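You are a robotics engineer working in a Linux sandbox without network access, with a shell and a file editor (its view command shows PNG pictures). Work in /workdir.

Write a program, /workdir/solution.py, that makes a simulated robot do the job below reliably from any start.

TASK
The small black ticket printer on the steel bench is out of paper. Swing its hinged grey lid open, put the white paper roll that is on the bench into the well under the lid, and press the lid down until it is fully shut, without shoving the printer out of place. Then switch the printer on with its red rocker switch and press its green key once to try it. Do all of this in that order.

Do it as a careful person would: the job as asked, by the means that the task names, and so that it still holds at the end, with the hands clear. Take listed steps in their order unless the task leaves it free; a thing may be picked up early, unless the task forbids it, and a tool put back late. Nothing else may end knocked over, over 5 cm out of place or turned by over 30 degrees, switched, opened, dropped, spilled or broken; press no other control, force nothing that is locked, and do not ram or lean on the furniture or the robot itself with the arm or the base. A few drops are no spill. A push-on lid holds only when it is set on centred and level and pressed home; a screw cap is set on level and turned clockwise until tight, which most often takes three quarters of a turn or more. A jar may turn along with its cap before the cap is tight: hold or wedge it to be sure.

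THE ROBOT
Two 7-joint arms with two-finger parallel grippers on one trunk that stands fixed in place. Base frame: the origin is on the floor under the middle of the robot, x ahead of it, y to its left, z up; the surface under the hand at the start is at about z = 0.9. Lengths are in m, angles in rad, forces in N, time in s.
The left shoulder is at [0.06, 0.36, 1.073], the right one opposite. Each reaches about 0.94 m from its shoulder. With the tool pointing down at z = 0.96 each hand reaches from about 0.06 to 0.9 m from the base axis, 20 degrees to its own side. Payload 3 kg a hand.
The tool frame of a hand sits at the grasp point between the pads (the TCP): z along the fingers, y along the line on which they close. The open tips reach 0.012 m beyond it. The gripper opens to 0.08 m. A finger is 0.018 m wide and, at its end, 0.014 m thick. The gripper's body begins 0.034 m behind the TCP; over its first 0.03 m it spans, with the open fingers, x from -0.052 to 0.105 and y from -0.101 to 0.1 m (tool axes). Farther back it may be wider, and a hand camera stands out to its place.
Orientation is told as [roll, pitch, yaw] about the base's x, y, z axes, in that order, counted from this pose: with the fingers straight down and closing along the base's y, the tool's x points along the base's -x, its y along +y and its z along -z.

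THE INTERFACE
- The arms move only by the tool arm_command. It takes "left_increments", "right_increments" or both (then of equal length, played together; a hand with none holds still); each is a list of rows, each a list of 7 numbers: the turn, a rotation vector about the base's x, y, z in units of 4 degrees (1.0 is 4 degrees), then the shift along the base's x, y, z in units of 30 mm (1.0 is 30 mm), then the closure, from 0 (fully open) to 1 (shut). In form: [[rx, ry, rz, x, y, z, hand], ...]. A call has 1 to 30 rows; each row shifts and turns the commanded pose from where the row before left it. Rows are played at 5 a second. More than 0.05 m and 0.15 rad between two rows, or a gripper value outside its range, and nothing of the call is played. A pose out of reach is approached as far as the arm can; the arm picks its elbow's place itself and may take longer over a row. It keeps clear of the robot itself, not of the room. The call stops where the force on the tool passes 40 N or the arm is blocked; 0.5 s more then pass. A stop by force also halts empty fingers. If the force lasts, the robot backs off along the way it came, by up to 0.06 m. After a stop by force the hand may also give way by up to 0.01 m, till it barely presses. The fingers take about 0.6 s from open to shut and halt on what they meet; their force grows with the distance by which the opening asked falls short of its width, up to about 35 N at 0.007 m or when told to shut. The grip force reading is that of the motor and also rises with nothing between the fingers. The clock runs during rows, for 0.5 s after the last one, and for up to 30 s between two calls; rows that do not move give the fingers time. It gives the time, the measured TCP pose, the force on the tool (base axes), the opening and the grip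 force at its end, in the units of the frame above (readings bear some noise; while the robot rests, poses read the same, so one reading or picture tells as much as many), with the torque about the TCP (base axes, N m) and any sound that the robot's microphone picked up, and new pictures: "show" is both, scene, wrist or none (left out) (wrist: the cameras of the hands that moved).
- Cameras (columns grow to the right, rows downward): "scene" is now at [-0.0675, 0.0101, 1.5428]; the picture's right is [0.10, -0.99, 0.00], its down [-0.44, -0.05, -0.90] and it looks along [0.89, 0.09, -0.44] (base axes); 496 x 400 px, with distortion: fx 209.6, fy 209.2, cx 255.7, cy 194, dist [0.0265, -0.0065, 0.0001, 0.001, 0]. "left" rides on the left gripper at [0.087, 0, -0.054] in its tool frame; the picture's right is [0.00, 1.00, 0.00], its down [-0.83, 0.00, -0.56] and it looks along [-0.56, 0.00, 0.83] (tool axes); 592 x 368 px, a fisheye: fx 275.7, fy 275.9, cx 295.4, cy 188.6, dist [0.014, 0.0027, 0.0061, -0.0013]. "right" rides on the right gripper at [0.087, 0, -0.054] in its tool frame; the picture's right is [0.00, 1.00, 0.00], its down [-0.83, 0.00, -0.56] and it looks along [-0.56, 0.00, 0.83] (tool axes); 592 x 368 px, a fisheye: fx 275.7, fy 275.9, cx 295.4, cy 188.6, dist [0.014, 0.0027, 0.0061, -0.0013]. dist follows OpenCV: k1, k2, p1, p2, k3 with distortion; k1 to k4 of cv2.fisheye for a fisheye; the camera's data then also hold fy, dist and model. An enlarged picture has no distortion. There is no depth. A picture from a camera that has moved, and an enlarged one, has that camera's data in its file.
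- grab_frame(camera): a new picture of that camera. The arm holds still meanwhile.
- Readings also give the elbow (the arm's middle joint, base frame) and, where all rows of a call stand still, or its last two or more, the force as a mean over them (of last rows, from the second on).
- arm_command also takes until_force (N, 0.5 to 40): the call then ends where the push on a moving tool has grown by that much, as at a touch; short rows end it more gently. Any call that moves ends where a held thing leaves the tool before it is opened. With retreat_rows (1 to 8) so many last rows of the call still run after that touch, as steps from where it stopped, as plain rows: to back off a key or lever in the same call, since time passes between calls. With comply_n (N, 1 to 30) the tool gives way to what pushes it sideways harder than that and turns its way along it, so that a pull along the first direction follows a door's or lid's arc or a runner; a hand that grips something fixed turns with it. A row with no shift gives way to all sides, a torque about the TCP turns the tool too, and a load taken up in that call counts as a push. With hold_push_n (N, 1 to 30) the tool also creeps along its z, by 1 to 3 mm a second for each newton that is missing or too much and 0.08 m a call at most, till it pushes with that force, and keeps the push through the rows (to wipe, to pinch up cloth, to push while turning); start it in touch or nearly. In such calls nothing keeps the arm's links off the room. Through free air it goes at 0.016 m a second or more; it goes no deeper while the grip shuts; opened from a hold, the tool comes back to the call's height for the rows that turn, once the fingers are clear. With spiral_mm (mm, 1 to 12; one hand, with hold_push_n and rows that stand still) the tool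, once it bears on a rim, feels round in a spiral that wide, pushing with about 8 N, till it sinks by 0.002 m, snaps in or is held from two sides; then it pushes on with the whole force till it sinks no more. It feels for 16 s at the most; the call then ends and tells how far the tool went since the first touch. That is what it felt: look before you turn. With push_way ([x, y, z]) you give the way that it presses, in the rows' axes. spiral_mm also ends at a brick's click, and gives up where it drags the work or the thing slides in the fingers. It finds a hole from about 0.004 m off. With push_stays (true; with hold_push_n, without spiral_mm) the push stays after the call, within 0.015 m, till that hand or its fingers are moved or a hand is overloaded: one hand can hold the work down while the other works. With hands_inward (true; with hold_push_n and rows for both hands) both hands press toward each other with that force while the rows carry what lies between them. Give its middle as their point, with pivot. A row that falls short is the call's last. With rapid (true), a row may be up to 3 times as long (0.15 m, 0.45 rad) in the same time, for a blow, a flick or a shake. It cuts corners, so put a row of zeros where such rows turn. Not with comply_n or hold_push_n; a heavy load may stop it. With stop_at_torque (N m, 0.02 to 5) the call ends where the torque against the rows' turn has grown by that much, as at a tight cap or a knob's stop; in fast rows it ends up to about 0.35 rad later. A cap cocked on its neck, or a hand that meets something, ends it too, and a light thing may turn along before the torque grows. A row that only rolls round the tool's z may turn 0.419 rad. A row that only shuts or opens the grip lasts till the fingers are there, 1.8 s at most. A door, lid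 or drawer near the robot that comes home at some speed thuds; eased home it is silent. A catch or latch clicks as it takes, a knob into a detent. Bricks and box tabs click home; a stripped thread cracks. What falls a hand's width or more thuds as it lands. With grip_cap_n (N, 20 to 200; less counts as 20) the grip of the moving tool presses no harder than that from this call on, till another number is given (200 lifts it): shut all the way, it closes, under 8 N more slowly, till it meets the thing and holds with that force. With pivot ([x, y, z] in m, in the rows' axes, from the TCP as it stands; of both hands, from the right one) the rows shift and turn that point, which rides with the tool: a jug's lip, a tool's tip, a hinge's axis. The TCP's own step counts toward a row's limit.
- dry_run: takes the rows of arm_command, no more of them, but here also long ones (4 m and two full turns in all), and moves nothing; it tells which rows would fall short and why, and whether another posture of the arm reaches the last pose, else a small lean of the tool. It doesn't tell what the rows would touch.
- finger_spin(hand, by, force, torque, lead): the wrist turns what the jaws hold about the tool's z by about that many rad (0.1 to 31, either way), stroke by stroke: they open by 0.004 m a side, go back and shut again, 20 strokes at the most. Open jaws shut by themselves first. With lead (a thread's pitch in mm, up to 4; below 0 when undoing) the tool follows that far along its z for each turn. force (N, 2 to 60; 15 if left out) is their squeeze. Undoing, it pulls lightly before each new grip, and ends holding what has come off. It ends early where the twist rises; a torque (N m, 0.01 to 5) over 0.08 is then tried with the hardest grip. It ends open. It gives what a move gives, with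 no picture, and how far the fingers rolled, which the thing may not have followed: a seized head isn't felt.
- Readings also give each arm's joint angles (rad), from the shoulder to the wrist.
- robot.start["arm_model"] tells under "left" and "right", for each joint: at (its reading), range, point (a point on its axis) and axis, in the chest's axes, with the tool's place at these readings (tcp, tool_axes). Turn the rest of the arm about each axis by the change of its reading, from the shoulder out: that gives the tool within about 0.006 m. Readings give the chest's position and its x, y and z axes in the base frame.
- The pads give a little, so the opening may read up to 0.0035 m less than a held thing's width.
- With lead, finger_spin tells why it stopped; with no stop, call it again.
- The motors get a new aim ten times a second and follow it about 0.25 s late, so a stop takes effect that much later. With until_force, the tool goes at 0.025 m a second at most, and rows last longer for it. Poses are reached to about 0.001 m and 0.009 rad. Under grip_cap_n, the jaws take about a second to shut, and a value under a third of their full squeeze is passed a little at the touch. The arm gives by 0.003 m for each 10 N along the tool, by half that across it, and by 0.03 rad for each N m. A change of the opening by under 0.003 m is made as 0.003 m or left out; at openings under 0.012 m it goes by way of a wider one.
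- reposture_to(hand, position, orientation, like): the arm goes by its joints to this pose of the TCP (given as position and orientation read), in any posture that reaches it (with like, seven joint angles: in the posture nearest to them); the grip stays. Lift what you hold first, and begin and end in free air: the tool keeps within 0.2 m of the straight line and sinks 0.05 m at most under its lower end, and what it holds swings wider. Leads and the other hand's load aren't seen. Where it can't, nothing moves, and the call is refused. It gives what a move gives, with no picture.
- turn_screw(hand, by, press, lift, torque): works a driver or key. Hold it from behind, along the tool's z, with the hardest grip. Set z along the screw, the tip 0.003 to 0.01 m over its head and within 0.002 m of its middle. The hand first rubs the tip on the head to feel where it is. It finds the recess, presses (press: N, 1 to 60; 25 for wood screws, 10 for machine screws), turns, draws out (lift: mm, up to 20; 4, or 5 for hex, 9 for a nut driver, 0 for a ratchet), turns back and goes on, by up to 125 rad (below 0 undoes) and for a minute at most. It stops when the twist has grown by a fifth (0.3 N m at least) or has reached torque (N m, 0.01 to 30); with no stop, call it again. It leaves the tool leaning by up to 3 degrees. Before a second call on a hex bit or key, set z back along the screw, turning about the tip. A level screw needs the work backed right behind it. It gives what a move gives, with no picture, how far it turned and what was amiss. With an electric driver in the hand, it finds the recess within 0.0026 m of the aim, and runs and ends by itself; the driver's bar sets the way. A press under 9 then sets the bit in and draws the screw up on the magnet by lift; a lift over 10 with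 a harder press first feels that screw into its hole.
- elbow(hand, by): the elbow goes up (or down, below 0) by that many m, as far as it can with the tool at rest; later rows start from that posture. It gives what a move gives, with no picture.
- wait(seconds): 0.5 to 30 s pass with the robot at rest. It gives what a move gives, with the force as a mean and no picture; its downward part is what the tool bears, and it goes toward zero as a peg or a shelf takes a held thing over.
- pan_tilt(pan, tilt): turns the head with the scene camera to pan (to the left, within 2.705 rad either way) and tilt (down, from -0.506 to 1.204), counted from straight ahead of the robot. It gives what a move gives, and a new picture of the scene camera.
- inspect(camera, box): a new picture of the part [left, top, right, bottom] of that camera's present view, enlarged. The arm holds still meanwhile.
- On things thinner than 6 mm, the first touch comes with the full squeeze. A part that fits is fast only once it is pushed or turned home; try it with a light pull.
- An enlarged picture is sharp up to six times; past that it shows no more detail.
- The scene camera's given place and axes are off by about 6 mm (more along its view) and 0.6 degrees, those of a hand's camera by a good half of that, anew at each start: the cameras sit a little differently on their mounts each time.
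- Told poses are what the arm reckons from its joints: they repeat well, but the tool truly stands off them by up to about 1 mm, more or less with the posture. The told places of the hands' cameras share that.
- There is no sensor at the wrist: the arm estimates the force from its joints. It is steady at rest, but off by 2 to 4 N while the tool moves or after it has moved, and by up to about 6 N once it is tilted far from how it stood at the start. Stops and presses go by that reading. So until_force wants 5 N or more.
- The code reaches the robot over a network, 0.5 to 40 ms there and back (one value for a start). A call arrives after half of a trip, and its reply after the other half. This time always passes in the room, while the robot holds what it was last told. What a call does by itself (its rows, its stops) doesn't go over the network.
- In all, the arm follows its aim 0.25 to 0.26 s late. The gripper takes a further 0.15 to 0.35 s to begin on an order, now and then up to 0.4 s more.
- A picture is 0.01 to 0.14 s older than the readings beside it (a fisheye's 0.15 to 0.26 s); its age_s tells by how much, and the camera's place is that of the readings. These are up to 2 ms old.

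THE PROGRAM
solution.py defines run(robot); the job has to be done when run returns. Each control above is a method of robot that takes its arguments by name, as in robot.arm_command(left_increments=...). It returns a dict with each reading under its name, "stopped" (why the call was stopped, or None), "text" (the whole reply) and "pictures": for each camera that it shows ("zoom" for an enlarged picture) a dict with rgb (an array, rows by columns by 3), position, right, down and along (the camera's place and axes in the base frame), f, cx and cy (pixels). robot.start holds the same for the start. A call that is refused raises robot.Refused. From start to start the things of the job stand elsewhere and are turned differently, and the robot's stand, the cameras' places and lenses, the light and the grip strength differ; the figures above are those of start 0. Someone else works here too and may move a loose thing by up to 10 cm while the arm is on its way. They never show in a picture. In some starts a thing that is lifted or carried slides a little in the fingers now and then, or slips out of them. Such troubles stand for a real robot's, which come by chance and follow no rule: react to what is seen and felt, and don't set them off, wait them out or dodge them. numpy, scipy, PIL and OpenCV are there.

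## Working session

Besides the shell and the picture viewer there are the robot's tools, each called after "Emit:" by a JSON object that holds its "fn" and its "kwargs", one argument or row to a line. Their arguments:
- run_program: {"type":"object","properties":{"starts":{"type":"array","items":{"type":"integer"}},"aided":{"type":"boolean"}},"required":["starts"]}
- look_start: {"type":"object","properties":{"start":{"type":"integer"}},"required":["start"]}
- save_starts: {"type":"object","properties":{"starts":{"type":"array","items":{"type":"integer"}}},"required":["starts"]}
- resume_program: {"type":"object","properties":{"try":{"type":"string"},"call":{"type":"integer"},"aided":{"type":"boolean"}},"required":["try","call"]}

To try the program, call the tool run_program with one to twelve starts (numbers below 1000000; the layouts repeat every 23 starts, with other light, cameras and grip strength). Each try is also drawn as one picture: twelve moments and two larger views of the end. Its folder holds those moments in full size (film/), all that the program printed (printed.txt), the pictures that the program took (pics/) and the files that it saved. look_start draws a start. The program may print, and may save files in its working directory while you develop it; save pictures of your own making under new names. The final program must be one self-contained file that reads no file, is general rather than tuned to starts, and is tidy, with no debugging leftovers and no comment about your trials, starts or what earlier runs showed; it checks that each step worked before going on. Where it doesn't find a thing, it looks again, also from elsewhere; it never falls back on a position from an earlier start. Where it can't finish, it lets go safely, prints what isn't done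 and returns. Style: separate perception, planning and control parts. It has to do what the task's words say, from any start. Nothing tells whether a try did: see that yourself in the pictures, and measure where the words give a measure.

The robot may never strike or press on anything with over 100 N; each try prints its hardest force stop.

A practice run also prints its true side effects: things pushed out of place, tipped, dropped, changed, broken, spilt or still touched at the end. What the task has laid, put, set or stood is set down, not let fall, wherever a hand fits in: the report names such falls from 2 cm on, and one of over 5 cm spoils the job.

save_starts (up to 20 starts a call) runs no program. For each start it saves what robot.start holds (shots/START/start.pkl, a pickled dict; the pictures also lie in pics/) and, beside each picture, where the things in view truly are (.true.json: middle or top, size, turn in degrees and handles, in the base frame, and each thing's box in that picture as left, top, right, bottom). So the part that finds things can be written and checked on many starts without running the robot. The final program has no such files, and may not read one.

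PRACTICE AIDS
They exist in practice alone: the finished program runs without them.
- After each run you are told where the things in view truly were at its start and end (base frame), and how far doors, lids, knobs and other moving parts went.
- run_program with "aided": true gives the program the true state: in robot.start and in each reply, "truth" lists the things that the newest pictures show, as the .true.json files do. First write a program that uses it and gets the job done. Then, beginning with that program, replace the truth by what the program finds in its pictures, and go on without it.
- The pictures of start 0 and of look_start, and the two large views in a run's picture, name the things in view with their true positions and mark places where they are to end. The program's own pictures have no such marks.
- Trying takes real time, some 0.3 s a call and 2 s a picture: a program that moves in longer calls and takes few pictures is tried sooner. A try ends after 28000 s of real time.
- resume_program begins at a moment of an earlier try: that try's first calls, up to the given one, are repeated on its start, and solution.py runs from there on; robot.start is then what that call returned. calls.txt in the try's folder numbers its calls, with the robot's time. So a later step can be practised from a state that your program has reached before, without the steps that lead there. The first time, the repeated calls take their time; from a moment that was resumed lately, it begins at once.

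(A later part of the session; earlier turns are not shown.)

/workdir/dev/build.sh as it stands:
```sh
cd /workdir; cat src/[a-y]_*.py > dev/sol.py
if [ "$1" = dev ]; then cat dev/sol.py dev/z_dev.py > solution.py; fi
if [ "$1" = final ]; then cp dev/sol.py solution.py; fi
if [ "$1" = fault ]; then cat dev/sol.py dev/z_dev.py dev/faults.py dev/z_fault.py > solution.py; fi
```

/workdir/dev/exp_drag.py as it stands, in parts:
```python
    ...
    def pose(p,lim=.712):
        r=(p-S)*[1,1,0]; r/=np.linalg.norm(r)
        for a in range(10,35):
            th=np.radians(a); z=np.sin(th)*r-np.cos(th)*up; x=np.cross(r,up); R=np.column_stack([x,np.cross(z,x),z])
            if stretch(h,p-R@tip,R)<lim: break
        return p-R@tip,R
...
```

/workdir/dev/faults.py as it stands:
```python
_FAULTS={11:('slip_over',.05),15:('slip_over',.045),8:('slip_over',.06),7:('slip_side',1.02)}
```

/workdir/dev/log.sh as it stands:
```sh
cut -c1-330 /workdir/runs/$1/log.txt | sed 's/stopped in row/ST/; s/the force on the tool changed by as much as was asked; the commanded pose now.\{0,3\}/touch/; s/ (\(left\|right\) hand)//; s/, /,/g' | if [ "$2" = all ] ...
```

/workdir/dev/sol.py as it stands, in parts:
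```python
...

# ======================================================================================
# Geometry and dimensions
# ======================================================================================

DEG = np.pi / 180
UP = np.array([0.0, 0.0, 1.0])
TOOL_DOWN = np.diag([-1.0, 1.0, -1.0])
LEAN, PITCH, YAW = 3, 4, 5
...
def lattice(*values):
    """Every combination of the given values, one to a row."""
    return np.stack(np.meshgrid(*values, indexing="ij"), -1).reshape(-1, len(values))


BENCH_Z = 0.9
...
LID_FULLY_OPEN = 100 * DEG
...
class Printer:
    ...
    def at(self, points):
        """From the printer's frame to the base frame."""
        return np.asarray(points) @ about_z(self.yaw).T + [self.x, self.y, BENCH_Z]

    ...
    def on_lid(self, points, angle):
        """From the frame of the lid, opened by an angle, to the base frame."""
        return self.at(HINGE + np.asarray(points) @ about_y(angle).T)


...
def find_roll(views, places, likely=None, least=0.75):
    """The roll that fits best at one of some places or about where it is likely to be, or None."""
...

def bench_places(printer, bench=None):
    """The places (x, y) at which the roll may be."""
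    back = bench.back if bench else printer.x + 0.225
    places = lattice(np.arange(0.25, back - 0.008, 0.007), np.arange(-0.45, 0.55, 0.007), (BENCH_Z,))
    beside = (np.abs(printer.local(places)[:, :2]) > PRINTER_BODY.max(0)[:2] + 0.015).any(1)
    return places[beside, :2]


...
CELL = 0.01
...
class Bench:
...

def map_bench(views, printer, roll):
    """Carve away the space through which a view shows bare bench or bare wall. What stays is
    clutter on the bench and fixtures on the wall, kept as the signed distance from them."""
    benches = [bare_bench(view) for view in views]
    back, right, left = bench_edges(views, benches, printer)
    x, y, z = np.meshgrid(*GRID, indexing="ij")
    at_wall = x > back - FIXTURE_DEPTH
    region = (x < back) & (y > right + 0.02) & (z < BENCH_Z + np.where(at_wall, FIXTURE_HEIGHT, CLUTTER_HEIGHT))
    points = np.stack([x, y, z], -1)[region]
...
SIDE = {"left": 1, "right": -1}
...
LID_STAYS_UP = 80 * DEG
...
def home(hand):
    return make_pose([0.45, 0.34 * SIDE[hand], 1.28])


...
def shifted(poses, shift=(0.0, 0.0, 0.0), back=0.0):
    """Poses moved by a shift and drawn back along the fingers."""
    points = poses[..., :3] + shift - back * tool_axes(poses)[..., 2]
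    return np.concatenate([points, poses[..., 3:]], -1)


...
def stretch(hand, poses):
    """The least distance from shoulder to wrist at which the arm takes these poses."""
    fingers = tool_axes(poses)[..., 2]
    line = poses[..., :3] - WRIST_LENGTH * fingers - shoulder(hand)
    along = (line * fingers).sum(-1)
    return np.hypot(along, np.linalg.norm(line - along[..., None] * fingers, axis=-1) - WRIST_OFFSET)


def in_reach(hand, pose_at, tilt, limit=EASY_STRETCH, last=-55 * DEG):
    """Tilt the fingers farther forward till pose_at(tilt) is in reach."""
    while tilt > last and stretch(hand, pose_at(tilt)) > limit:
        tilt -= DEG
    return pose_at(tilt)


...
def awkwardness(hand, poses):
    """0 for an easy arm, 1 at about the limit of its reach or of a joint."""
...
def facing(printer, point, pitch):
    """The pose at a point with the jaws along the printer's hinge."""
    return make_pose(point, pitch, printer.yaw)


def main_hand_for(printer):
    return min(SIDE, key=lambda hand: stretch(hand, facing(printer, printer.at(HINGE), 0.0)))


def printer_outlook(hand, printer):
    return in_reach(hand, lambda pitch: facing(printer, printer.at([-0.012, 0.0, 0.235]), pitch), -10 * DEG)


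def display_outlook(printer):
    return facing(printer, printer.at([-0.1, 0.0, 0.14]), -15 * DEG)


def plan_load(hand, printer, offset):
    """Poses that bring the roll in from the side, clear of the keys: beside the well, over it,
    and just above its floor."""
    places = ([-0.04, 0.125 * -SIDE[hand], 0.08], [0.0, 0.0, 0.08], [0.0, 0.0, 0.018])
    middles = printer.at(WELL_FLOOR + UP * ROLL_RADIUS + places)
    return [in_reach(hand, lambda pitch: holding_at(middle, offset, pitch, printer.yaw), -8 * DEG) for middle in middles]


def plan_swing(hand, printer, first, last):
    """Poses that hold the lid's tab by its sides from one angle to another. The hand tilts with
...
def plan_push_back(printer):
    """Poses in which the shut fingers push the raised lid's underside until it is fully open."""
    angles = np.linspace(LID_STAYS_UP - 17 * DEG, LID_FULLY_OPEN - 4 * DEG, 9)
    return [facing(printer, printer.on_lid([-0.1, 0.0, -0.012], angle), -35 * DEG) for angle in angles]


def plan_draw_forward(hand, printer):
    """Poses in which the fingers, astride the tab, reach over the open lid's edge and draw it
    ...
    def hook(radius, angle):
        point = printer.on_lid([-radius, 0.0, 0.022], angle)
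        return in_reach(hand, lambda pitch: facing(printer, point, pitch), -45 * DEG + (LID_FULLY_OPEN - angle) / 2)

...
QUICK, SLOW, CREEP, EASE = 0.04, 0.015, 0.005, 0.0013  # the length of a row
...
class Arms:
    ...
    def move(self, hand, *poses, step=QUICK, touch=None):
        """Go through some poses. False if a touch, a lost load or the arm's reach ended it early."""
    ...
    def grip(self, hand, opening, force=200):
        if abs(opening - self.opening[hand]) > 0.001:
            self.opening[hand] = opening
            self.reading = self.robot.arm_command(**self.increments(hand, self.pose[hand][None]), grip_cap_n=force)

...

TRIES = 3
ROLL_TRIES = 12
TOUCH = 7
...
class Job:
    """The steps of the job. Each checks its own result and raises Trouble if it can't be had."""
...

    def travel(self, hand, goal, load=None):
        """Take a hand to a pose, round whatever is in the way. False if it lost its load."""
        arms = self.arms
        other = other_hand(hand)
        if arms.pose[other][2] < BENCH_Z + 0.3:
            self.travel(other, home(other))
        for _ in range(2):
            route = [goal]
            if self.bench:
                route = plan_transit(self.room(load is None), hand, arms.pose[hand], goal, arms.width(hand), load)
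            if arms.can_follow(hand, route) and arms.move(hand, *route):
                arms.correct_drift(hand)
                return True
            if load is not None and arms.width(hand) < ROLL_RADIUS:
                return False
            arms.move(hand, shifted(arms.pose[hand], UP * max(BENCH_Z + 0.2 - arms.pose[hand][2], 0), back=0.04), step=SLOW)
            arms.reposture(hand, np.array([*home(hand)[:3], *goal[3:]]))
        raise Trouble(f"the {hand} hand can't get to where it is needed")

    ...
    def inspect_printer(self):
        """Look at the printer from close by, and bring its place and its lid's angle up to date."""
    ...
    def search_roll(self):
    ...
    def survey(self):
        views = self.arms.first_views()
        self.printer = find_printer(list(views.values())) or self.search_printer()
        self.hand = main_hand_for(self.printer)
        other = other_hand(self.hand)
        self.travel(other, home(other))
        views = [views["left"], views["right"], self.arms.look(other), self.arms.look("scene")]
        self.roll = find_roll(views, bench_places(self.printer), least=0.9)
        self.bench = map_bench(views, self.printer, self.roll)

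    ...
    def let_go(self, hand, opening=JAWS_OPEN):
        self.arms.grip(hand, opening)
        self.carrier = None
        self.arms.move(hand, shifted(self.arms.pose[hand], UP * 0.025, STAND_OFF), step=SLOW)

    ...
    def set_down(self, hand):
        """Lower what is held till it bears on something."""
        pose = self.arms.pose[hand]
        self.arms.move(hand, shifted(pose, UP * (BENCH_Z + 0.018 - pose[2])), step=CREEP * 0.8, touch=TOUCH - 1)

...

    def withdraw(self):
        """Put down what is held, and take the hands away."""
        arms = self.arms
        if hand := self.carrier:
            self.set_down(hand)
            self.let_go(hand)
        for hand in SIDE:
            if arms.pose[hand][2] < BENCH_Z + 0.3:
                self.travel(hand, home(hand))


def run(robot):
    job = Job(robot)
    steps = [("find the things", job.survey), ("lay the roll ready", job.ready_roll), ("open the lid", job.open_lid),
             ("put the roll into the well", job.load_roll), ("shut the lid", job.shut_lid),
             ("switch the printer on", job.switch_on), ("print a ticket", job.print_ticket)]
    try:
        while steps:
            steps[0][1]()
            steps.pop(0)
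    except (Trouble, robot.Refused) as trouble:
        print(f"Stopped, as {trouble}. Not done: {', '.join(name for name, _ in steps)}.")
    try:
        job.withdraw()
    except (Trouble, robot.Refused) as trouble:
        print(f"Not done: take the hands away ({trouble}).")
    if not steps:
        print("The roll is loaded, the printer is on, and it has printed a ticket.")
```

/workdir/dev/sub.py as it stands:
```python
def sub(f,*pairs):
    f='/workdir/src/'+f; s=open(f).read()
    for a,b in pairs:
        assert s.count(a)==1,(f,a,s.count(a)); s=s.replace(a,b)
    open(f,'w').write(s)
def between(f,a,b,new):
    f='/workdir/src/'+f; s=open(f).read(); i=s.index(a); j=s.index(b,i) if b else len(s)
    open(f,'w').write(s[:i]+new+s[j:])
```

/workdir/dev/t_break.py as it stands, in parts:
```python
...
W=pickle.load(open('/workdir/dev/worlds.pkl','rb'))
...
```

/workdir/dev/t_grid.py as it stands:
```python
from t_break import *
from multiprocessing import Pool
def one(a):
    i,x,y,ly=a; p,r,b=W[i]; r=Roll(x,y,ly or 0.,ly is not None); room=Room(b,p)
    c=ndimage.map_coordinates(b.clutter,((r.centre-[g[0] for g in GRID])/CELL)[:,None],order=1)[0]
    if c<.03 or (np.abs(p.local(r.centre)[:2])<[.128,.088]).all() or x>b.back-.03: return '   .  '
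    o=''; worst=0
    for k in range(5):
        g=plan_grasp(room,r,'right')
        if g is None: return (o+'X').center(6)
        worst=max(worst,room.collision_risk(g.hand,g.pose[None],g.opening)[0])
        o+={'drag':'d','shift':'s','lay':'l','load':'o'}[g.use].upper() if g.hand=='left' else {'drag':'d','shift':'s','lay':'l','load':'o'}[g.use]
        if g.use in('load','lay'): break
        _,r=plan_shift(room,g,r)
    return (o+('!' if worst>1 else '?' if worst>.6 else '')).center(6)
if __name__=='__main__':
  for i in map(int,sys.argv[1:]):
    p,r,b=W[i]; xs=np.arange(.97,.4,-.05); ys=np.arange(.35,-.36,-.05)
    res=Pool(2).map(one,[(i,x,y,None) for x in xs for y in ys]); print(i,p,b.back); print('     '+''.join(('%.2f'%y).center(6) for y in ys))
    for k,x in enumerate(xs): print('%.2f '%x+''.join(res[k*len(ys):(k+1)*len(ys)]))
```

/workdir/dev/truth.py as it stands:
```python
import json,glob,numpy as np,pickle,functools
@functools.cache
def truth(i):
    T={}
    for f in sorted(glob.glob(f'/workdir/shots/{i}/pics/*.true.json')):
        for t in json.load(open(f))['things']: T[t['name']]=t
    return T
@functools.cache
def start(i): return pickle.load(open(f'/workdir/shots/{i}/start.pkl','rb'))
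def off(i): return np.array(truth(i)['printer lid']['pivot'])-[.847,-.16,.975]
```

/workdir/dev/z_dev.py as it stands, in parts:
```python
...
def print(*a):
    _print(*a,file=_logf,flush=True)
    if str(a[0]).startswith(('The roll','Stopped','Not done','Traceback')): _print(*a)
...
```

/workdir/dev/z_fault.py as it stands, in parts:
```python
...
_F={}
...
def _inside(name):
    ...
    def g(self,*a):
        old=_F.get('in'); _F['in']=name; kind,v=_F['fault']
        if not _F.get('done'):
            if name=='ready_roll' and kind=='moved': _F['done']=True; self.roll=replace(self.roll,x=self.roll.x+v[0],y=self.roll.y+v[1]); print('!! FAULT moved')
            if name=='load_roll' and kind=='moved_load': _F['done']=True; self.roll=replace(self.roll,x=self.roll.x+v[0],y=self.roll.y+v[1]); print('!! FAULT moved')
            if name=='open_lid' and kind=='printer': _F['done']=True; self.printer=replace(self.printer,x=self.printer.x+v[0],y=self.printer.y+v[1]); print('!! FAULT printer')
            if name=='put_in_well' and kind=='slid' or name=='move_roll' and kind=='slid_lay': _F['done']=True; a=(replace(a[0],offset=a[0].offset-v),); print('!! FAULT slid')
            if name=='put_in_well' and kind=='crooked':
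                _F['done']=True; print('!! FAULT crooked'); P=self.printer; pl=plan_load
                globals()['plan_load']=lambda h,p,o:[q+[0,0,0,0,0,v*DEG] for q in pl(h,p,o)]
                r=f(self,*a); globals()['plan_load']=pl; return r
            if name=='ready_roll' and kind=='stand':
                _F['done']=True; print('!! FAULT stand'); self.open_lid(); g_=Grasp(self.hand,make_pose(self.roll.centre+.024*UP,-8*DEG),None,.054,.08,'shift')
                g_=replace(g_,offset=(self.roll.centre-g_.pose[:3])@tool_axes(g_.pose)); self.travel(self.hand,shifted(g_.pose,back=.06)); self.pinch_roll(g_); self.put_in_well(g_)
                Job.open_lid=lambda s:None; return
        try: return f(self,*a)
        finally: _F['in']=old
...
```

```bash
cd /workdir/dev && cat > t_grid2.py <<'E'
from t_break import *
import t_grid
from multiprocessing import Pool
p0,_,b0=W[3]
for dx in(-.05,0,.05,.1):
  for dy in(-.05,0,.05,.1,.15):
    p=Printer(.747+dx,-.16+dy,0); b=Bench(.98+dx,b0.right+dy,b0.left,ndimage.shift(b0.clutter,(round(dx/CELL),round(dy/CELL),0),order=0,mode='nearest')); W[dx,dy]=p,None,b
    h=main_hand_for(p); S=lambda ps:'%.3f/%.1f'%(stretch(h,np.array(ps)).max(),awkwardness(h,np.array(ps)).max())
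    if __name__=='__main__' and len(sys.argv)<2: print(dx,dy,h,'swing',S(plan_swing(h,p,0,LID_STAYS_UP)),'%.0f'%(plan_swing(h,p,0,LID_STAYS_UP)[-1][PITCH]/DEG),'push',S(plan_push_back(p)),'draw',S(plan_draw_forward(h,p)),'load',S(plan_load(h,p,.02*UP)),'look',S([printer_outlook(h,p)]),'%.0f'%(printer_outlook(h,p)[PITCH]/DEG),S([display_outlook(p)]))
if __name__=='__main__' and len(sys.argv)>1:
  for dx,dy in((0,0),(0,.05),(0,.1),(.05,0),(.05,.05),(.05,.1)):
    xs=np.array([.95,.93,.9,.87,.83]); ys=np.arange(.2,-.11,-.025)
    res=Pool(2).map(t_grid.one,[((dx,dy),x+dx,y+dy,None) for x in xs for y in ys]); print('%.2f %.2f'%(dx,dy)+'\n     '+''.join(('%.3f'%y).center(6) for y in ys))
    for k,x in enumerate(xs): print('%.2f '%x+''.join(res[k*len(ys):(k+1)*len(ys)]))
E
sed -i 's/x>b.back-.03/x>b.back-.025/' t_grid.py; export OMP_NUM_THREADS=1; python t_grid2.py; python t_grid2.py g
```

```text
-0.05 -0.05 right swing 0.653/0.2 -12 push 0.575/0.1 draw 0.605/0.2 load 0.597/0.0 look 0.578/0.0 -10 0.445/0.0
-0.05 0 right swing 0.665/0.1 -12 push 0.588/0.0 draw 0.617/0.1 load 0.619/0.0 look 0.591/0.0 -10 0.461/0.0
-0.05 0.05 right swing 0.680/0.0 -12 push 0.604/0.0 draw 0.632/0.0 load 0.643/0.0 look 0.608/0.0 -10 0.481/0.0
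-0.05 0.1 right swing 0.687/0.0 -15 push 0.624/0.0 draw 0.651/0.0 load 0.670/0.0 look 0.627/0.0 -10 0.505/0.0
-0.05 0.15 right swing 0.687/0.0 -21 push 0.646/0.0 draw 0.672/0.0 load 0.689/0.0 look 0.649/0.0 -10 0.532/0.0
0 -0.05 right swing 0.688/0.1 -15 push 0.623/0.0 draw 0.653/0.0 load 0.642/0.0 look 0.623/0.0 -10 0.491/0.0
0 0 right swing 0.689/0.0 -18 push 0.635/0.0 draw 0.664/0.0 load 0.662/0.0 look 0.635/0.0 -10 0.506/0.0
0 0.05 right swing 0.689/0.0 -22 push 0.650/0.0 draw 0.679/0.0 load 0.685/0.0 look 0.650/0.0 -10 0.524/0.0
0 0.1 right swing 0.688/0.0 -28 push 0.668/0.0 draw 0.689/0.0 load 0.690/0.0 look 0.668/0.0 -10 0.546/0.0
0 0.15 right swing 0.688/0.0 -35 push 0.689/0.0 draw 0.698/0.0 load 0.689/0.0 look 0.690/0.0 -10 0.572/0.0
0.05 -0.05 right swing 0.687/0.0 -29 push 0.671/0.0 draw 0.690/0.0 load 0.690/0.0 look 0.667/0.0 -10 0.537/0.0
0.05 0 right swing 0.689/0.1 -32 push 0.682/0.0 draw 0.694/0.1 load 0.689/0.0 look 0.679/0.0 -10 0.551/0.0
0.05 0.05 right swing 0.689/0.1 -37 push 0.697/0.0 draw 0.708/0.2 load 0.689/0.0 look 0.690/0.0 -11 0.568/0.0
0.05 0.1 right swing 0.690/0.1 -44 push 0.714/0.7 draw 0.724/2.5 load 0.690/0.0 look 0.690/0.0 -16 0.589/0.0
0.05 0.15 right swing 0.690/0.0 -55 push 0.734/5.0 draw 0.743/8.5 load 0.690/0.0 look 0.687/0.0 -23 0.613/0.0
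0.1 -0.05 right swing 0.690/0.7 -46 push 0.719/1.5 draw 0.732/4.5 load 0.690/0.0 look 0.687/0.0 -17 0.584/0.0
0.1 0 right swing 0.690/0.6 -52 push 0.730/3.8 draw 0.742/8.1 load 0.689/0.0 look 0.688/0.0 -20 0.597/0.0
0.1 0.05 right swing 0.699/0.4 -55 push 0.743/8.5 draw 0.755/14.2 load 0.689/0.0 look 0.689/0.0 -24 0.613/0.0
0.1 0.1 right swing 0.716/0.9 -55 push 0.760/16.7 draw 0.771/23.8 load 0.690/0.0 look 0.687/0.0 -30 0.632/0.0
0.1 0.15 right swing 0.735/5.4 -55 push 0.778/29.4 draw 0.789/38.1 load 0.699/0.0 look 0.689/0.0 -37 0.655/0.0
0.00 0.00
     0.200 0.175 0.150 0.125 0.100 0.075 0.050 0.025 0.000 -0.025-0.050-0.075-0.100
0.95    .     .     .    X    Dl!   Dl?    Dl    Dl    X    dL!    X     X    dL!  
0.93    .     .     .    L!    L     Dl    Dl    Dl    Dl    DL    l!    l     l?  
0.90    .     .     .    L     L     L     L     L     L     sl    Dl    Dl   sL?  
0.87   Sl    L     L     L     L     L     l     l     L     L     L      .     .  
0.83   L     L     L     L     l     l     l     l     l     L     L      .     .  
0.00 0.05
     0.200 0.175 0.150 0.125 0.100 0.075 0.050 0.025 0.000 -0.025-0.050-0.075-0.100
0.95    .     .     .    L!    L!   DL?    DL    Dl    DL    DL    X     X    dL!  
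0.93    .     .     .    L!    L     L     L     L     Dl    DL    DL    DL    l?  
0.90    .     .     .    L     L     L     L     L     L     L     DL    DL   DL?  
0.87   SL    L     L     L     L     L     L     L     L     L     L      .     .  
0.83   L     L     L     L     L     L     l     l     L     L     L      .     .  
0.00 0.10
     0.200 0.175 0.150 0.125 0.100 0.075 0.050 0.025 0.000 -0.025-0.050-0.075-0.100
0.95    .     .     .    L!    L?    L     L     L     L     DL    DL    DL    X   
0.93    .     .     .    L!    L     L     L     L     L     DL    DL    DL    DL  
0.90    .     .     .    L     L     L     L     L     L     L     L     DL   DL?  
0.87   SL    L     L     L     L     L     L     L     L     L     L      .     .  
0.83   L     L     L     L     L     L     L     L     L     L     L      .     .  
0.05 0.00
     0.200 0.175 0.150 0.125 0.100 0.075 0.050 0.025 0.000 -0.025-0.050-0.075-0.100
0.95    .     .     .    X     X     X     X     X     X     X     X     X     X   
0.93    .     .     .   DDl!   X     X     X     X     X     X     X     X     X   
0.90    .     .     .    L!    DL    Dl    Dl    Dl    X    dL!   dL!   dDl!  dDl! 
0.87   SL    SL    Sl    Sl    Sl    L     L     L     Dl    Dl    DL     .     .  
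0.83   L     L     L     L     L     L     L     l     L     L     Dl     .     .  
0.05 0.05
     0.200 0.175 0.150 0.125 0.100 0.075 0.050 0.025 0.000 -0.025-0.050-0.075-0.100
0.95    .     .     .    X     X     X     X     X     X     X     X     X     X   
0.93    .     .     .   DL!    DL    DL    X     X     X     X     X     X     X   
0.90    .     .     .    L     L     DL    DL    Dl    DL    DL    X     X    dl!  
0.87   SL    L     L     L     L     L     L     L     L     L     DL     .     .  
0.83   L     L     L     L     L     L     L     L     L     L     L      .     .  
0.05 0.10
     0.200 0.175 0.150 0.125 0.100 0.075 0.050 0.025 0.000 -0.025-0.050-0.075-0.100
0.95    .     .     .    X    DL!    X     X     X     X     X     X     X     X   
0.93    .     .     .   DL!    DL    DL    DL    DL    X     X     X     X     X   
0.90    .     .     .    L     L     L     L     L     DL    DL    DL   DL!    X   
0.87   SL    L     L     L     L     L     L     L     L     L     DL     .     .  
0.83   L     L     L     L     L     L     L     L     L     L     L      .     .  
```

```bash
cd /workdir/dev && cat > t_far.py <<'E'
from t_break import *
for dx,dy in((0,0),(0.05,0),(.05,.05),(.05,.1)):
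    p=Printer(.747+dx,-.16+dy,0)
    print(dx,dy,[('%.3f'%stretch('right',q),round(q[PITCH]/DEG)) for q in plan_draw_forward('right',p)])
    for pitch in(-55,-62,-70,-80): print('    ',pitch,['%.3f'%stretch('right',facing(p,p.on_lid([-r,0,.022],100*DEG),pitch*DEG)) for r in(.145,.124)],'push %.3f'%stretch('right',facing(p,p.on_lid([-.1,0,-.012],96*DEG),pitch*DEG)))
E
python t_far.py; cd ..; python - <<'E'
import re
s=open('dev/z_fault.py').read()
s=s.replace("            if name=='ready_roll' and kind=='stand':","""            if name=='ready_roll' and kind=='push':
                _F['done']=True; print('!! FAULT push'); h=self.hand; q=facing(self.printer,self.printer.at([-.125,0,.05]),-20*DEG); self.arms.grip(h,.05); self.travel(h,shifted(q,.05*UP))
                self.arms.move(h,q,shifted(q,(v+.015,0,0)),step=CREEP); self.arms.move(h,shifted(q,.06*UP),step=SLOW); self.printer=replace(self.printer,x=self.printer.x+v); self.inspect_printer()
            if name=='ready_roll' and kind=='stand':""")
open('dev/z_fault.py','w').write(s)
E
echo "_FAULTS={2:('push',.05),9:('push',.05)}" > dev/faults.py; bash dev/build.sh fault
```

```text
0 0 [('0.634', -30), ('0.664', -45), ('0.657', -45), ('0.652', -42), ('0.648', -39), ('0.643', -36), ('0.639', -33)]
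     -55 ['0.646', '0.640'] push 0.596
     -62 ['0.638', '0.633'] push 0.589
     -70 ['0.634', '0.629'] push 0.586
     -80 ['0.634', '0.631'] push 0.587
0.05 0 [('0.680', -30), ('0.694', -55), ('0.690', -54), ('0.689', -47), ('0.688', -42), ('0.688', -37), ('0.686', -33)]
     -55 ['0.694', '0.688'] push 0.644
     -62 ['0.687', '0.681'] push 0.637
     -70 ['0.683', '0.678'] push 0.634
     -80 ['0.683', '0.680'] push 0.636
0.05 0.05 [('0.688', -32), ('0.708', -55), ('0.702', -55), ('0.690', -55), ('0.690', -48), ('0.690', -42), ('0.690', -37)]
     -55 ['0.708', '0.702'] push 0.658
     -62 ['0.700', '0.695'] push 0.651
     -70 ['0.695', '0.691'] push 0.648
     -80 ['0.695', '0.691'] push 0.648
0.05 0.1 [('0.689', -38), ('0.724', -55), ('0.718', -55), ('0.707', -55), ('0.696', -55), ('0.690', -51), ('0.689', -45)]
     -55 ['0.724', '0.718'] push 0.675
     -62 ['0.716', '0.711'] push 0.668
     -70 ['0.711', '0.706'] push 0.664
     -80 ['0.709', '0.705'] push 0.663
```

Emit:
{"fn": "run_program", "kwargs": {
  "starts": [2,9],
  "aided": true
}}

```text
start 2: the program ran to its end; ended at 162 s after 113 calls; force stops 0; side effects: none; picture: runs/023_start2/film.png
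truly, at the start (base frame, m): printer lid middle [0.78, -0.11, 0.979], turned to -0.0 degrees (shut 0.0, open 100.0); ticket paper roll middle [0.654, 0.125, 0.93], turned -17.0 degrees; printer roll well top [0.785, -0.11, 0.911], turned -90.0 degrees; printer power switch middle [0.684, -0.075, 0.975], turned to 8.0 degrees (shut 8.0, open -8.0); green print key middle [0.684, -0.14, 0.974], slid to -0.0 (shut 0.0, open 0.004); measuring jug middle [0.57, 0.285, 0.972], turned -110.0 degrees; ticket printer middle [0.747, -0.11, 0.937], turned -90.0 degrees
truly, at the end (base frame, m): printer lid middle [0.825, -0.108, 0.979], turned to -0.0 degrees (shut 0.0, open 100.0); ticket paper roll middle [0.836, -0.11, 0.938], turned -180.0 degrees; printer power switch middle [0.728, -0.074, 0.975], turned to -7.9 degrees (shut 8.0, open -8.0); green print key middle [0.729, -0.139, 0.974], slid to -0.0 (shut 0.0, open 0.004); measuring jug middle [0.57, 0.285, 0.972], turned -110.0 degrees; pine disinfectant bottle middle [0.695, 0.44, 0.934], turned 74.0 degrees
truly, parts that move: printer lid turns from 0 (shut) to 100 (open) degrees: -0 at the start, -0 to 99.6 on the way, -0 at the end; printer power switch turns from 8 (shut) to -8 (open) degrees: 8 at the start, -8 to 8 on the way, -7.9 at the end; green print key slides from 0 (shut) to 4 (open) mm: -0 at the start, -0 to 4 on the way, -0 at the end; price checker switch turns from 8 (shut) to -8 (open) degrees: -8 at the start, -8 to -8 on the way, -8 at the end
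The roll is loaded, the printer is on, and it has printed a ticket.

start 9: the program ran to its end; ended at 161 s after 113 calls; force stops 0; side effects: none; picture: runs/023_start9/film.png
truly, at the start (base frame, m): printer lid middle [0.78, -0.06, 0.979], turned to -0.0 degrees (shut 0.0, open 100.0); ticket paper roll middle [0.648, 0.085, 0.93], turned 109.0 degrees; printer power switch middle [0.684, -0.025, 0.975], turned to 8.0 degrees (shut 8.0, open -8.0); green print key middle [0.684, -0.09, 0.974], slid to -0.0 (shut 0.0, open 0.004); measuring jug middle [0.57, 0.335, 0.972], turned -110.0 degrees; ticket printer middle [0.747, -0.06, 0.937], turned -90.0 degrees; price checker switch middle [0.947, 0.305, 1.12], turned to -8.0 degrees (shut 8.0, open -8.0); pine disinfectant bottle middle [0.695, 0.49, 0.934], turned 74.0 degrees
truly, at the end (base frame, m): printer lid middle [0.824, -0.06, 0.979], turned to -0.0 degrees (shut 0.0, open 100.0); ticket paper roll middle [0.837, -0.062, 0.938], turned -1.0 degrees; printer power switch middle [0.728, -0.025, 0.975], turned to -8.0 degrees (shut 8.0, open -8.0); green print key middle [0.728, -0.09, 0.974], slid to -0.0 (shut 0.0, open 0.004); measuring jug middle [0.57, 0.335, 0.972], turned -110.0 degrees; pine disinfectant bottle middle [0.695, 0.49, 0.934], turned 74.0 degrees
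truly, parts that move: printer lid turns from 0 (shut) to 100 (open) degrees: -0 at the start, -0 to 97.6 on the way, -0 at the end; printer power switch turns from 8 (shut) to -8 (open) degrees: 8 at the start, -8 to 8 on the way, -8 at the end; green print key slides from 0 (shut) to 4 (open) mm: -0 at the start, -0 to 4 on the way, -0 at the end; price checker switch turns from 8 (shut) to -8 (open) degrees: -8 at the start, -8 to -8 on the way, -8 at the end
The roll is loaded, the printer is on, and it has printed a ticket.
```

```bash
cd /workdir && for s in 2 9; do bash dev/log.sh 023_start$s | sed -n '/== open_lid/,/== press/p' | cut -c1-200; echo; done
```

```text
== open_lid
> find_printer Printer(0.7909 -0.1093 yaw 0.5 lid 0) support 0.95
== swing_lid [[0.769,-0.11,0.994,0.0,-0.611,0.008]]
  #36 arm r1 t54 p[0.7686,-0.1091,0.9946] o[0,-35,0] F[0,-1,1] w0.0439 sw-3 q[1.8,-0.4,0.3,0.7]   TRUE prn=([0.791,-0.108,0.937],-90.0,0)
  #37 arm r17 t57 p[0.8057,-0.1087,1.0718] o[0,-34,1] F[-2,1,1] w0.0439 sw-1 q[1.6,-0.3,0.5,0.6]   TRUE lid=40.3 prn=([0.791,-0.108,0.937],-89.0,0)
  #38 arm r17 t61 p[0.8808,-0.1088,1.1058] o[0,-34,0] F[-1,2,0] w0.0439 sw0 q[1.0,-0.2,0.8,0.4]   TRUE lid=79.2 prn=([0.791,-0.109,0.937],-90.0,0)
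  #39 arm r1 t62 p[0.8808,-0.109,1.1059] o[0,-35,0] F[0,-1,0] w0.0660 sw-0 q[1.0,-0.2,0.8,0.4]   TRUE lid=79.1 prn=([0.791,-0.108,0.937],-90.0,0)
  #44 arm r23 t72 p[0.89,-0.1093,1.0756] o[0,-35,0] F[0,0,0] w0.0000 sw-0 q[1.0,-0.2,0.7,0.4]   TRUE lid=98.1
> find_printer Printer(0.7936 -0.1097 yaw 0.1 lid 98) support 0.98
== load_roll
> plan_grasp Grasp(right load [0.56,0.02,0.947] [0,-8,1] open 0.080) 
== take_roll Grasp(right load [0.56,0.02,0.947] [0,-8,1] open 0.080)
> find_roll Roll(0.5617 0.0207 lying 91 floor 0.900) score 1.00
> plan_grasp Grasp(right load [0.559,0.021,0.947] [0,-8,1] open 0.080) 
> outline 1.00
  #57 arm r1 t86 p[0.5588,0.02,0.947] o[0,-8,1] F[-1,-1,0] w0.0598 sw3 q[2.0,-0.2,0.7,0.8]   TRUE roll=([0.561,0.02,0.927],-179.0,90)
== put_in_well Grasp(right load [0.559,0.021,0.947] [0,-8,1] open 0.080)
  #58 arm r4 t87 p[0.5586,0.0197,0.9765] o[0,-8,1] F[0,0,-1] w0.0598 sw2 q[2.0,-0.2,0.8,0.8]   TRUE roll=([0.561,0.02,0.956],-179.0,90)
  #60 arm r7 t89 p[0.7846,0.0145,1.0356] o[0,-18,0] F[0,0,-2] w0.0598 sw3 q[1.1,-0.2,1.0,0.6]   TRUE roll=([0.791,0.015,1.016],-180.0,90)
  #61 arm r15 t93 p[0.8274,-0.1107,0.9746] o[0,-11,0] F[0,0,-1] w0.0598 sw3 q[1.1,-0.1,1.0,0.4]   TRUE roll=([0.831,-0.11,0.954],-180.0,90)
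== set_down right
  #62 arm r16 t95 p[0.8274,-0.1102,0.9581] o[0,-11,0] F[0,0,1] w0.0598 sw3 q[1.1,-0.1,1.0,0.4] ST 7: touch TRUE lid=98.2 roll=([0.831,-0.109,0.938],-180.0,90)
  #63 arm r1 t96 p[0.8274,-0.1089,0.9592] o[0,-11,0] F[0,3,2] w0.0646 sw3 q[1.1,-0.1,1.0,0.4]   TRUE lid=99.3 roll=([0.836,-0.11,0.937],-180.0,90)
  #64 arm r6 t98 p[0.8182,-0.1104,1.0312] o[0,-11,0] F[1,0,-1] w0.0658 sw3 q[1.1,-0.1,1.1,0.4]   TRUE lid=99.6 prn=([0.791,-0.109,0.937],-90.0,0)
== search_roll
> find_printer Printer(0.7928 -0.1096 yaw 0.2 lid 96) support 0.99
> find_roll Roll(0.8363 -0.1111 lying 90 floor 0.911) score 0.95
== shut_lid
  #72 arm r22 t109 p[0.8838,-0.1086,1.1001] o[0,-36,1] F[0,-1,0] w0.0679 sw1 q[1.1,-0.3,0.7,0.5]   TRUE lid=80.2
== swing_lid [[0.883,-0.109,1.106,0.0,-0.628,0.004]]
  #74 arm r1 t112 p[0.8834,-0.1088,1.1054] o[0,-36,0] F[0,0,-1] w0.0437 sw1 q[1.0,-0.3,0.7,0.5]   TRUE lid=80.5
  #75 arm r17 t116 p[0.8029,-0.1092,1.0686] o[0,-36,0] F[-2,-2,4] w0.0439 sw-1 q[1.6,-0.4,0.5,0.6]   TRUE lid=38.5
  #76 arm r16 t120 p[0.7692,-0.1095,0.9968] o[0,-36,0] F[-6,0,0] w0.0439 sw-3 q[1.8,-0.5,0.3,0.8]  heard: click TRUE lid=0.5 roll=([0.836,-0.11,0.938],-180.0,90) prn=([0.791,-0.108,0.937],-90.0,0)
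  #77 arm r1 t122 p[0.7691,-0.1096,0.9972] o[0,-36,0] F[-1,0,0] w0.0660 sw-3 q[1.8,-0.5,0.3,0.8]   TRUE lid=-0.0
> find_printer Printer(0.7924 -0.1095 yaw 0.5 lid 0) support 0.95
== press [0.008,0.0,0.082] -0.2618 0.0050 14

== open_lid
> find_printer Printer(0.7893 -0.0589 yaw 0.3 lid 0) support 0.94
== swing_lid [[0.766,-0.059,0.994,0.0,-0.733,0.005]]
  #37 arm r17 t56 p[0.8019,-0.0592,1.0716] o[0,-42,0] F[-2,2,-2] w0.0438 sw12 q[1.5,-0.9,0.5,1.0]   TRUE lid=40.3 prn=([0.791,-0.059,0.937],-90.0,0)
  #38 arm r17 t60 p[0.8778,-0.0595,1.1077] o[0,-42,0] F[0,1,1] w0.0438 sw18 q[1.0,-0.8,0.7,0.8]   TRUE lid=80.0
  #39 arm r1 t61 p[0.8778,-0.0599,1.106] o[0,-42,0] F[0,1,-1] w0.0660 sw18 q[1.0,-0.8,0.7,0.8]   TRUE lid=79.6
  #44 arm r23 t71 p[0.8873,-0.0597,1.0753] o[0,-35,0] F[1,1,0] w0.0000 sw23 q[0.8,-0.7,0.9,0.6]   TRUE lid=96.6
> find_printer Printer(0.7924 -0.0603 yaw -0.5 lid 95) support 1.00
== load_roll
> plan_grasp Grasp(right load [0.559,0.06,0.947] [0,-8,-1] open 0.080) 
== take_roll Grasp(right load [0.559,0.06,0.947] [0,-8,-1] open 0.080)
> find_roll Roll(0.5622 0.0591 lying 89 floor 0.900) score 1.00
> plan_grasp Grasp(right load [0.559,0.059,0.947] [0,-8,-1] open 0.080) 
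> outline 1.00
  #57 arm r1 t84 p[0.5588,0.0579,0.9473] o[0,-8,-1] F[2,0,-1] w0.0597 sw16 q[1.9,-0.5,0.8,1.0]   TRUE roll=([0.562,0.058,0.927],-1.0,90)
== put_in_well Grasp(right load [0.559,0.059,0.947] [0,-8,-1] open 0.080)
  #58 arm r4 t86 p[0.5588,0.0575,0.9765] o[0,-8,-1] F[1,1,-1] w0.0597 sw15 q[1.9,-0.5,0.9,1.0]   TRUE roll=([0.562,0.058,0.956],-1.0,90)
  #60 arm r7 t88 p[0.7822,0.0624,1.0346] o[0,-27,-1] F[0,-1,-2] w0.0597 sw21 q[1.1,-0.7,1.0,0.9]   TRUE roll=([0.792,0.063,1.016],0.0,90)
  #61 arm r15 t91 p[0.8245,-0.0604,0.977] o[0,-16,-1] F[0,0,-1] w0.0597 sw25 q[1.0,-0.6,1.0,0.6]   TRUE roll=([0.831,-0.06,0.957],0.0,90)
== set_down right
  #62 arm r16 t93 p[0.825,-0.06,0.9581] o[0,-16,-1] F[0,0,1] w0.0597 sw24 q[1.1,-0.6,1.0,0.6] ST 8: touch TRUE roll=([0.831,-0.06,0.938],0.0,90)
  #63 arm r1 t95 p[0.8249,-0.0598,0.9586] o[0,-16,-1] F[1,2,2] w0.0624 sw24 q[1.1,-0.6,1.0,0.6]   TRUE lid=96.7 roll=([0.836,-0.06,0.937],0.0,90)
  #64 arm r6 t96 p[0.8108,-0.0597,1.0303] o[0,-16,-1] F[2,1,0] w0.0657 sw23 q[1.1,-0.5,1.1,0.6]   TRUE lid=97.6
== search_roll
> find_printer Printer(0.7921 -0.0616 yaw -0.6 lid 97) support 1.00
> find_roll Roll(0.8367 -0.0630 lying 89 floor 0.911) score 0.98
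== shut_lid
  #72 arm r22 t108 p[0.8831,-0.0635,1.1002] o[0,-43,0] F[2,1,1] w0.0678 sw13 q[1.0,-0.7,0.7,0.7]   TRUE lid=80.1
== swing_lid [[0.882,-0.063,1.106,0.0,-0.733,-0.01]]
  #74 arm r1 t112 p[0.881,-0.0616,1.1052] o[0,-42,0] F[1,3,0] w0.0438 sw14 q[1.0,-0.7,0.7,0.7]   TRUE lid=79.7 roll=([0.836,-0.061,0.938],-1.0,90) prn=([0.791,-0.06,0.937],-90.0,0)
  #75 arm r17 t116 p[0.8013,-0.0606,1.0679] o[0,-42,0] F[2,5,-1] w0.0438 sw7 q[1.5,-0.8,0.5,1.0]   TRUE lid=38.0 roll=([0.837,-0.062,0.938],-1.0,90)
  #76 arm r16 t119 p[0.7672,-0.0604,0.9989] o[0,-42,0] F[-3,3,1] w0.0438 sw4 q[1.7,-1.0,0.4,1.2]   TRUE lid=1.4
  #77 arm r1 t121 p[0.7672,-0.0604,0.999] o[0,-42,0] F[0,0,0] w0.0660 sw4 q[1.7,-1.0,0.4,1.2]  heard: click TRUE lid=-0.0
> find_printer Printer(0.7914 -0.0624 yaw -0.9 lid 0) support 0.97
== press [0.008,0.0,0.082] -0.2618 0.0050 14
```

```bash
cd /workdir && python - <<'E'
import sys; sys.path.insert(0,'dev')
from sub import sub, between
sub('c_roll.py',
("""def bench_places(printer, bench=None):
    \"\"\"The places (x, y) at which the roll may be.\"\"\"
    back = bench.back if bench else printer.x + 0.225
    places = lattice(np.arange(0.25, back - 0.008, 0.007), np.arange(-0.45, 0.55, 0.007), (BENCH_Z,))
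""","""def bench_places(printer, bench):
    \"\"\"The places (x, y) at which the roll may be.\"\"\"
    places = lattice(np.arange(0.25, bench.back - 0.008, 0.007), np.arange(bench.right, bench.left, 0.007), (BENCH_Z,))
"""),
("def map_bench(views, printer, roll):","def map_bench(views, printer, roll=None):"))
sub('f_job.py',
("""        self.roll = find_roll(views, bench_places(self.printer), least=0.9)
""","""        self.bench = map_bench(views, self.printer)
        self.roll = find_roll(views, bench_places(self.printer, self.bench), least=0.9) or self.search_roll()
"""))
sub('d_plan.py',("return in_reach(hand, lambda pitch: facing(printer, point, pitch), -45 * DEG + (LID_FULLY_OPEN - angle) / 2)",
"""steepest = -45 * DEG + (LID_FULLY_OPEN - angle) / 2
        return in_reach(hand, lambda pitch: facing(printer, point, pitch), steepest, last=-65 * DEG)"""))
between('f_job.py','    def withdraw(',None,'''    def withdraw(self):
        """Put down or let go of what is held, and take the hands away."""
        for hand in SIDE:
            if hand == self.carrier:
                self.set_down(hand)
            if self.is_low(hand):
                self.let_go(hand)
                self.travel(hand, home(hand))


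def run(robot):
    job = Job(robot)
    steps = [
        ("find the things", job.survey),
        ("lay the roll ready", job.ready_roll),
        ("open the lid", job.open_lid),
        ("put the roll into the well", job.load_roll),
        ("shut the lid", job.shut_lid),
        ("switch the printer on", job.switch_on),
        ("print a ticket", job.print_ticket),
    ]
    try:
        while steps:
            _, step = steps[0]
            step()
            steps.pop(0)
        print("The roll is loaded, the lid is shut, the printer is on, and it has printed a ticket.")
    except (Trouble, robot.Refused) as trouble:
        print(f"Stopped: {trouble}. Not done: {', '.join(name for name, _ in steps)}.")
    finally:
        try:
            job.withdraw()
        except (Trouble, robot.Refused) as trouble:
            print(f"Not done: take the hands away ({trouble}).")
''')
sub('f_job.py',
("""        if arms.pose[other][2] < BENCH_Z + 0.3:
""","""        if self.is_low(other):
"""),
("""    def travel(self, hand, goal, load=None):""","""    def is_low(self, hand):
        return self.arms.pose[hand][2] < BENCH_Z + 0.3

    def travel(self, hand, goal, load=None):"""),
("TRIES = 3\nROLL_TRIES = 12","""# ======================================================================================
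# The job
# ======================================================================================

TRIES = 3
ROLL_TRIES = 12"""))
E
bash dev/build.sh dev; python - <<'E'
import ast,re,collections
s=open('/workdir/dev/sol.py').read(); t=ast.parse(s)
defs=[]
for n in ast.walk(t):
    if isinstance(n,(ast.FunctionDef,ast.ClassDef)): defs.append(n.name)
for n in t.body:
    if isinstance(n,ast.Assign):
        defs+=[x.id for x in ast.walk(n.targets[0]) if isinstance(x,ast.Name)]
    if isinstance(n,(ast.Import,ast.ImportFrom)): defs+=[(a.asname or a.name) for a in n.names]
print('unused',[d for d in defs if len(re.findall(r'\b%s\b'%d,s))<2])
for f in ast.walk(t):
    if isinstance(f,ast.FunctionDef):
        st={x.id for x in ast.walk(f) if isinstance(x,ast.Name) and isinstance(x.ctx,ast.Store)}|{a.arg for a in f.args.args}
        ld={x.id for x in ast.walk(f) if isinstance(x,ast.Name) and isinstance(x.ctx,ast.Load)}
        if st-ld-{'_','self'}: print(f.name,st-ld-{'_','self'})
E
awk 'length>120{print FILENAME":"FNR": "$0}' src/*.py; grep -h "map_bench" runs/019*/log.txt runs/018*/log.txt | sort | uniq -c
```

```text
unused ['run']
src/b_see.py:124:     seams = on_tool(pose, np.array([on_finger(subdivide(PAD_SEAM, 10)[1:-1], opening, side)[::side] for side in (-1, 1)]))
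src/b_see.py:140:     parts = (("red", printer.at(ROCKER), 3), ("green", printer.at(KEY), 3), ("teal", printer.on_lid(LID, printer.lid), 10))
src/c_roll.py:179:         bare = sample(bench, pixels, 0) & (ends[:, 0] < back + 0.02) | sample(bare_wall(view, back), pixels, 0) & near_wall
src/c_roll.py:189:     distance = np.where(taken, 0.5 - ndimage.distance_transform_edt(taken), ndimage.distance_transform_edt(~taken) - 0.5)
src/d_plan.py:119:         well = np.maximum(np.abs(local[..., :2] - WELL_FLOOR[:2]).max(-1) - WELL_HALF_WIDTH, WELL_FLOOR[2] - local[..., 2])
src/d_plan.py:161:             + shortfall(-roll, -100 * DEG, 40 * DEG) + shortfall(bend, 25 * DEG, 20 * DEG) + shortfall(-bend, -160 * DEG, 30 * DEG)
src/d_plan.py:223:     return in_reach(hand, lambda tilt: holding_at(point, drag_tip(side), 0.0, yaw, side * tilt), -10 * DEG, DRAG_STRETCH, -34 * DEG)
src/d_plan.py:231:         return np.array([make_pose(roll.centre + rise * UP + short * np.sign(pitch) * level(yaw), pitch, yaw) for yaw in yaws])
src/d_plan.py:241:         for (pitch, rise, cost), short in itertools.product(((-41, 0.015, 0.0), (-41, 0.022, 0.3), (-47, 0.022, 0.3), (57, 0.018, 0.4)), (0.003, 0.008)):
src/d_plan.py:250:         yield cost + tilt, use, ROLL_LENGTH, poses(pitch, ends, END_GRIP_OFFSET * np.cos(pitch), END_GRIP_OFFSET * abs(np.sin(pitch)))
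src/d_plan.py:324:     cost += 0.3 * np.linalg.norm(centres - open_place(room.printer), axis=1) + 0.1 * np.linalg.norm(centres - roll.centre, axis=1)
src/d_plan.py:351:     return [in_reach(hand, lambda pitch: holding_at(middle, offset, pitch, printer.yaw), -8 * DEG) for middle in middles]
src/d_plan.py:359:         return shifted(facing(printer, printer.on_lid([-0.119 - 0.0046 * turned, 0.0, 0.015], angle), pitch), back=0.005)
src/d_plan.py:381:     return [hook(0.155, LID_STAYS_UP - 10 * DEG), hook(0.145, LID_FULLY_OPEN), *(hook(0.124, angle) for angle in angles)]
src/f_job.py:51:             arms.move(hand, shifted(arms.pose[hand], UP * max(BENCH_Z + 0.2 - arms.pose[hand][2], 0), back=0.04), step=SLOW)
src/f_job.py:104:         return bool(self.roll) and self.roll.lying == expected.lying and np.linalg.norm(self.roll.centre - expected.centre) < 0.015
src/f_job.py:195:         path, placed = plan_lay(room, grasp, self.roll, self.hand) if grasp.use == "lay" else plan_shift(room, grasp, self.roll)
src/f_job.py:222:         return roll.floor > BENCH_Z and roll.lying and abs(wrap(roll.heading - self.printer.yaw - 90 * DEG, np.pi)) < 20 * DEG
      1 > map_bench Bench(0.97 -0.38 0.69) 
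      2 > map_bench Bench(0.98 -0.29 0.69) 
      8 > map_bench Bench(0.98 -0.33 0.69) 
      2 > map_bench Bench(0.98 -0.34 0.69) 
      5 > map_bench Bench(0.98 -0.38 0.69) 
      1 > map_bench Bench(0.98 -0.60 0.69) 
      1 > map_bench Bench(1.02 -0.38 0.69) 
```

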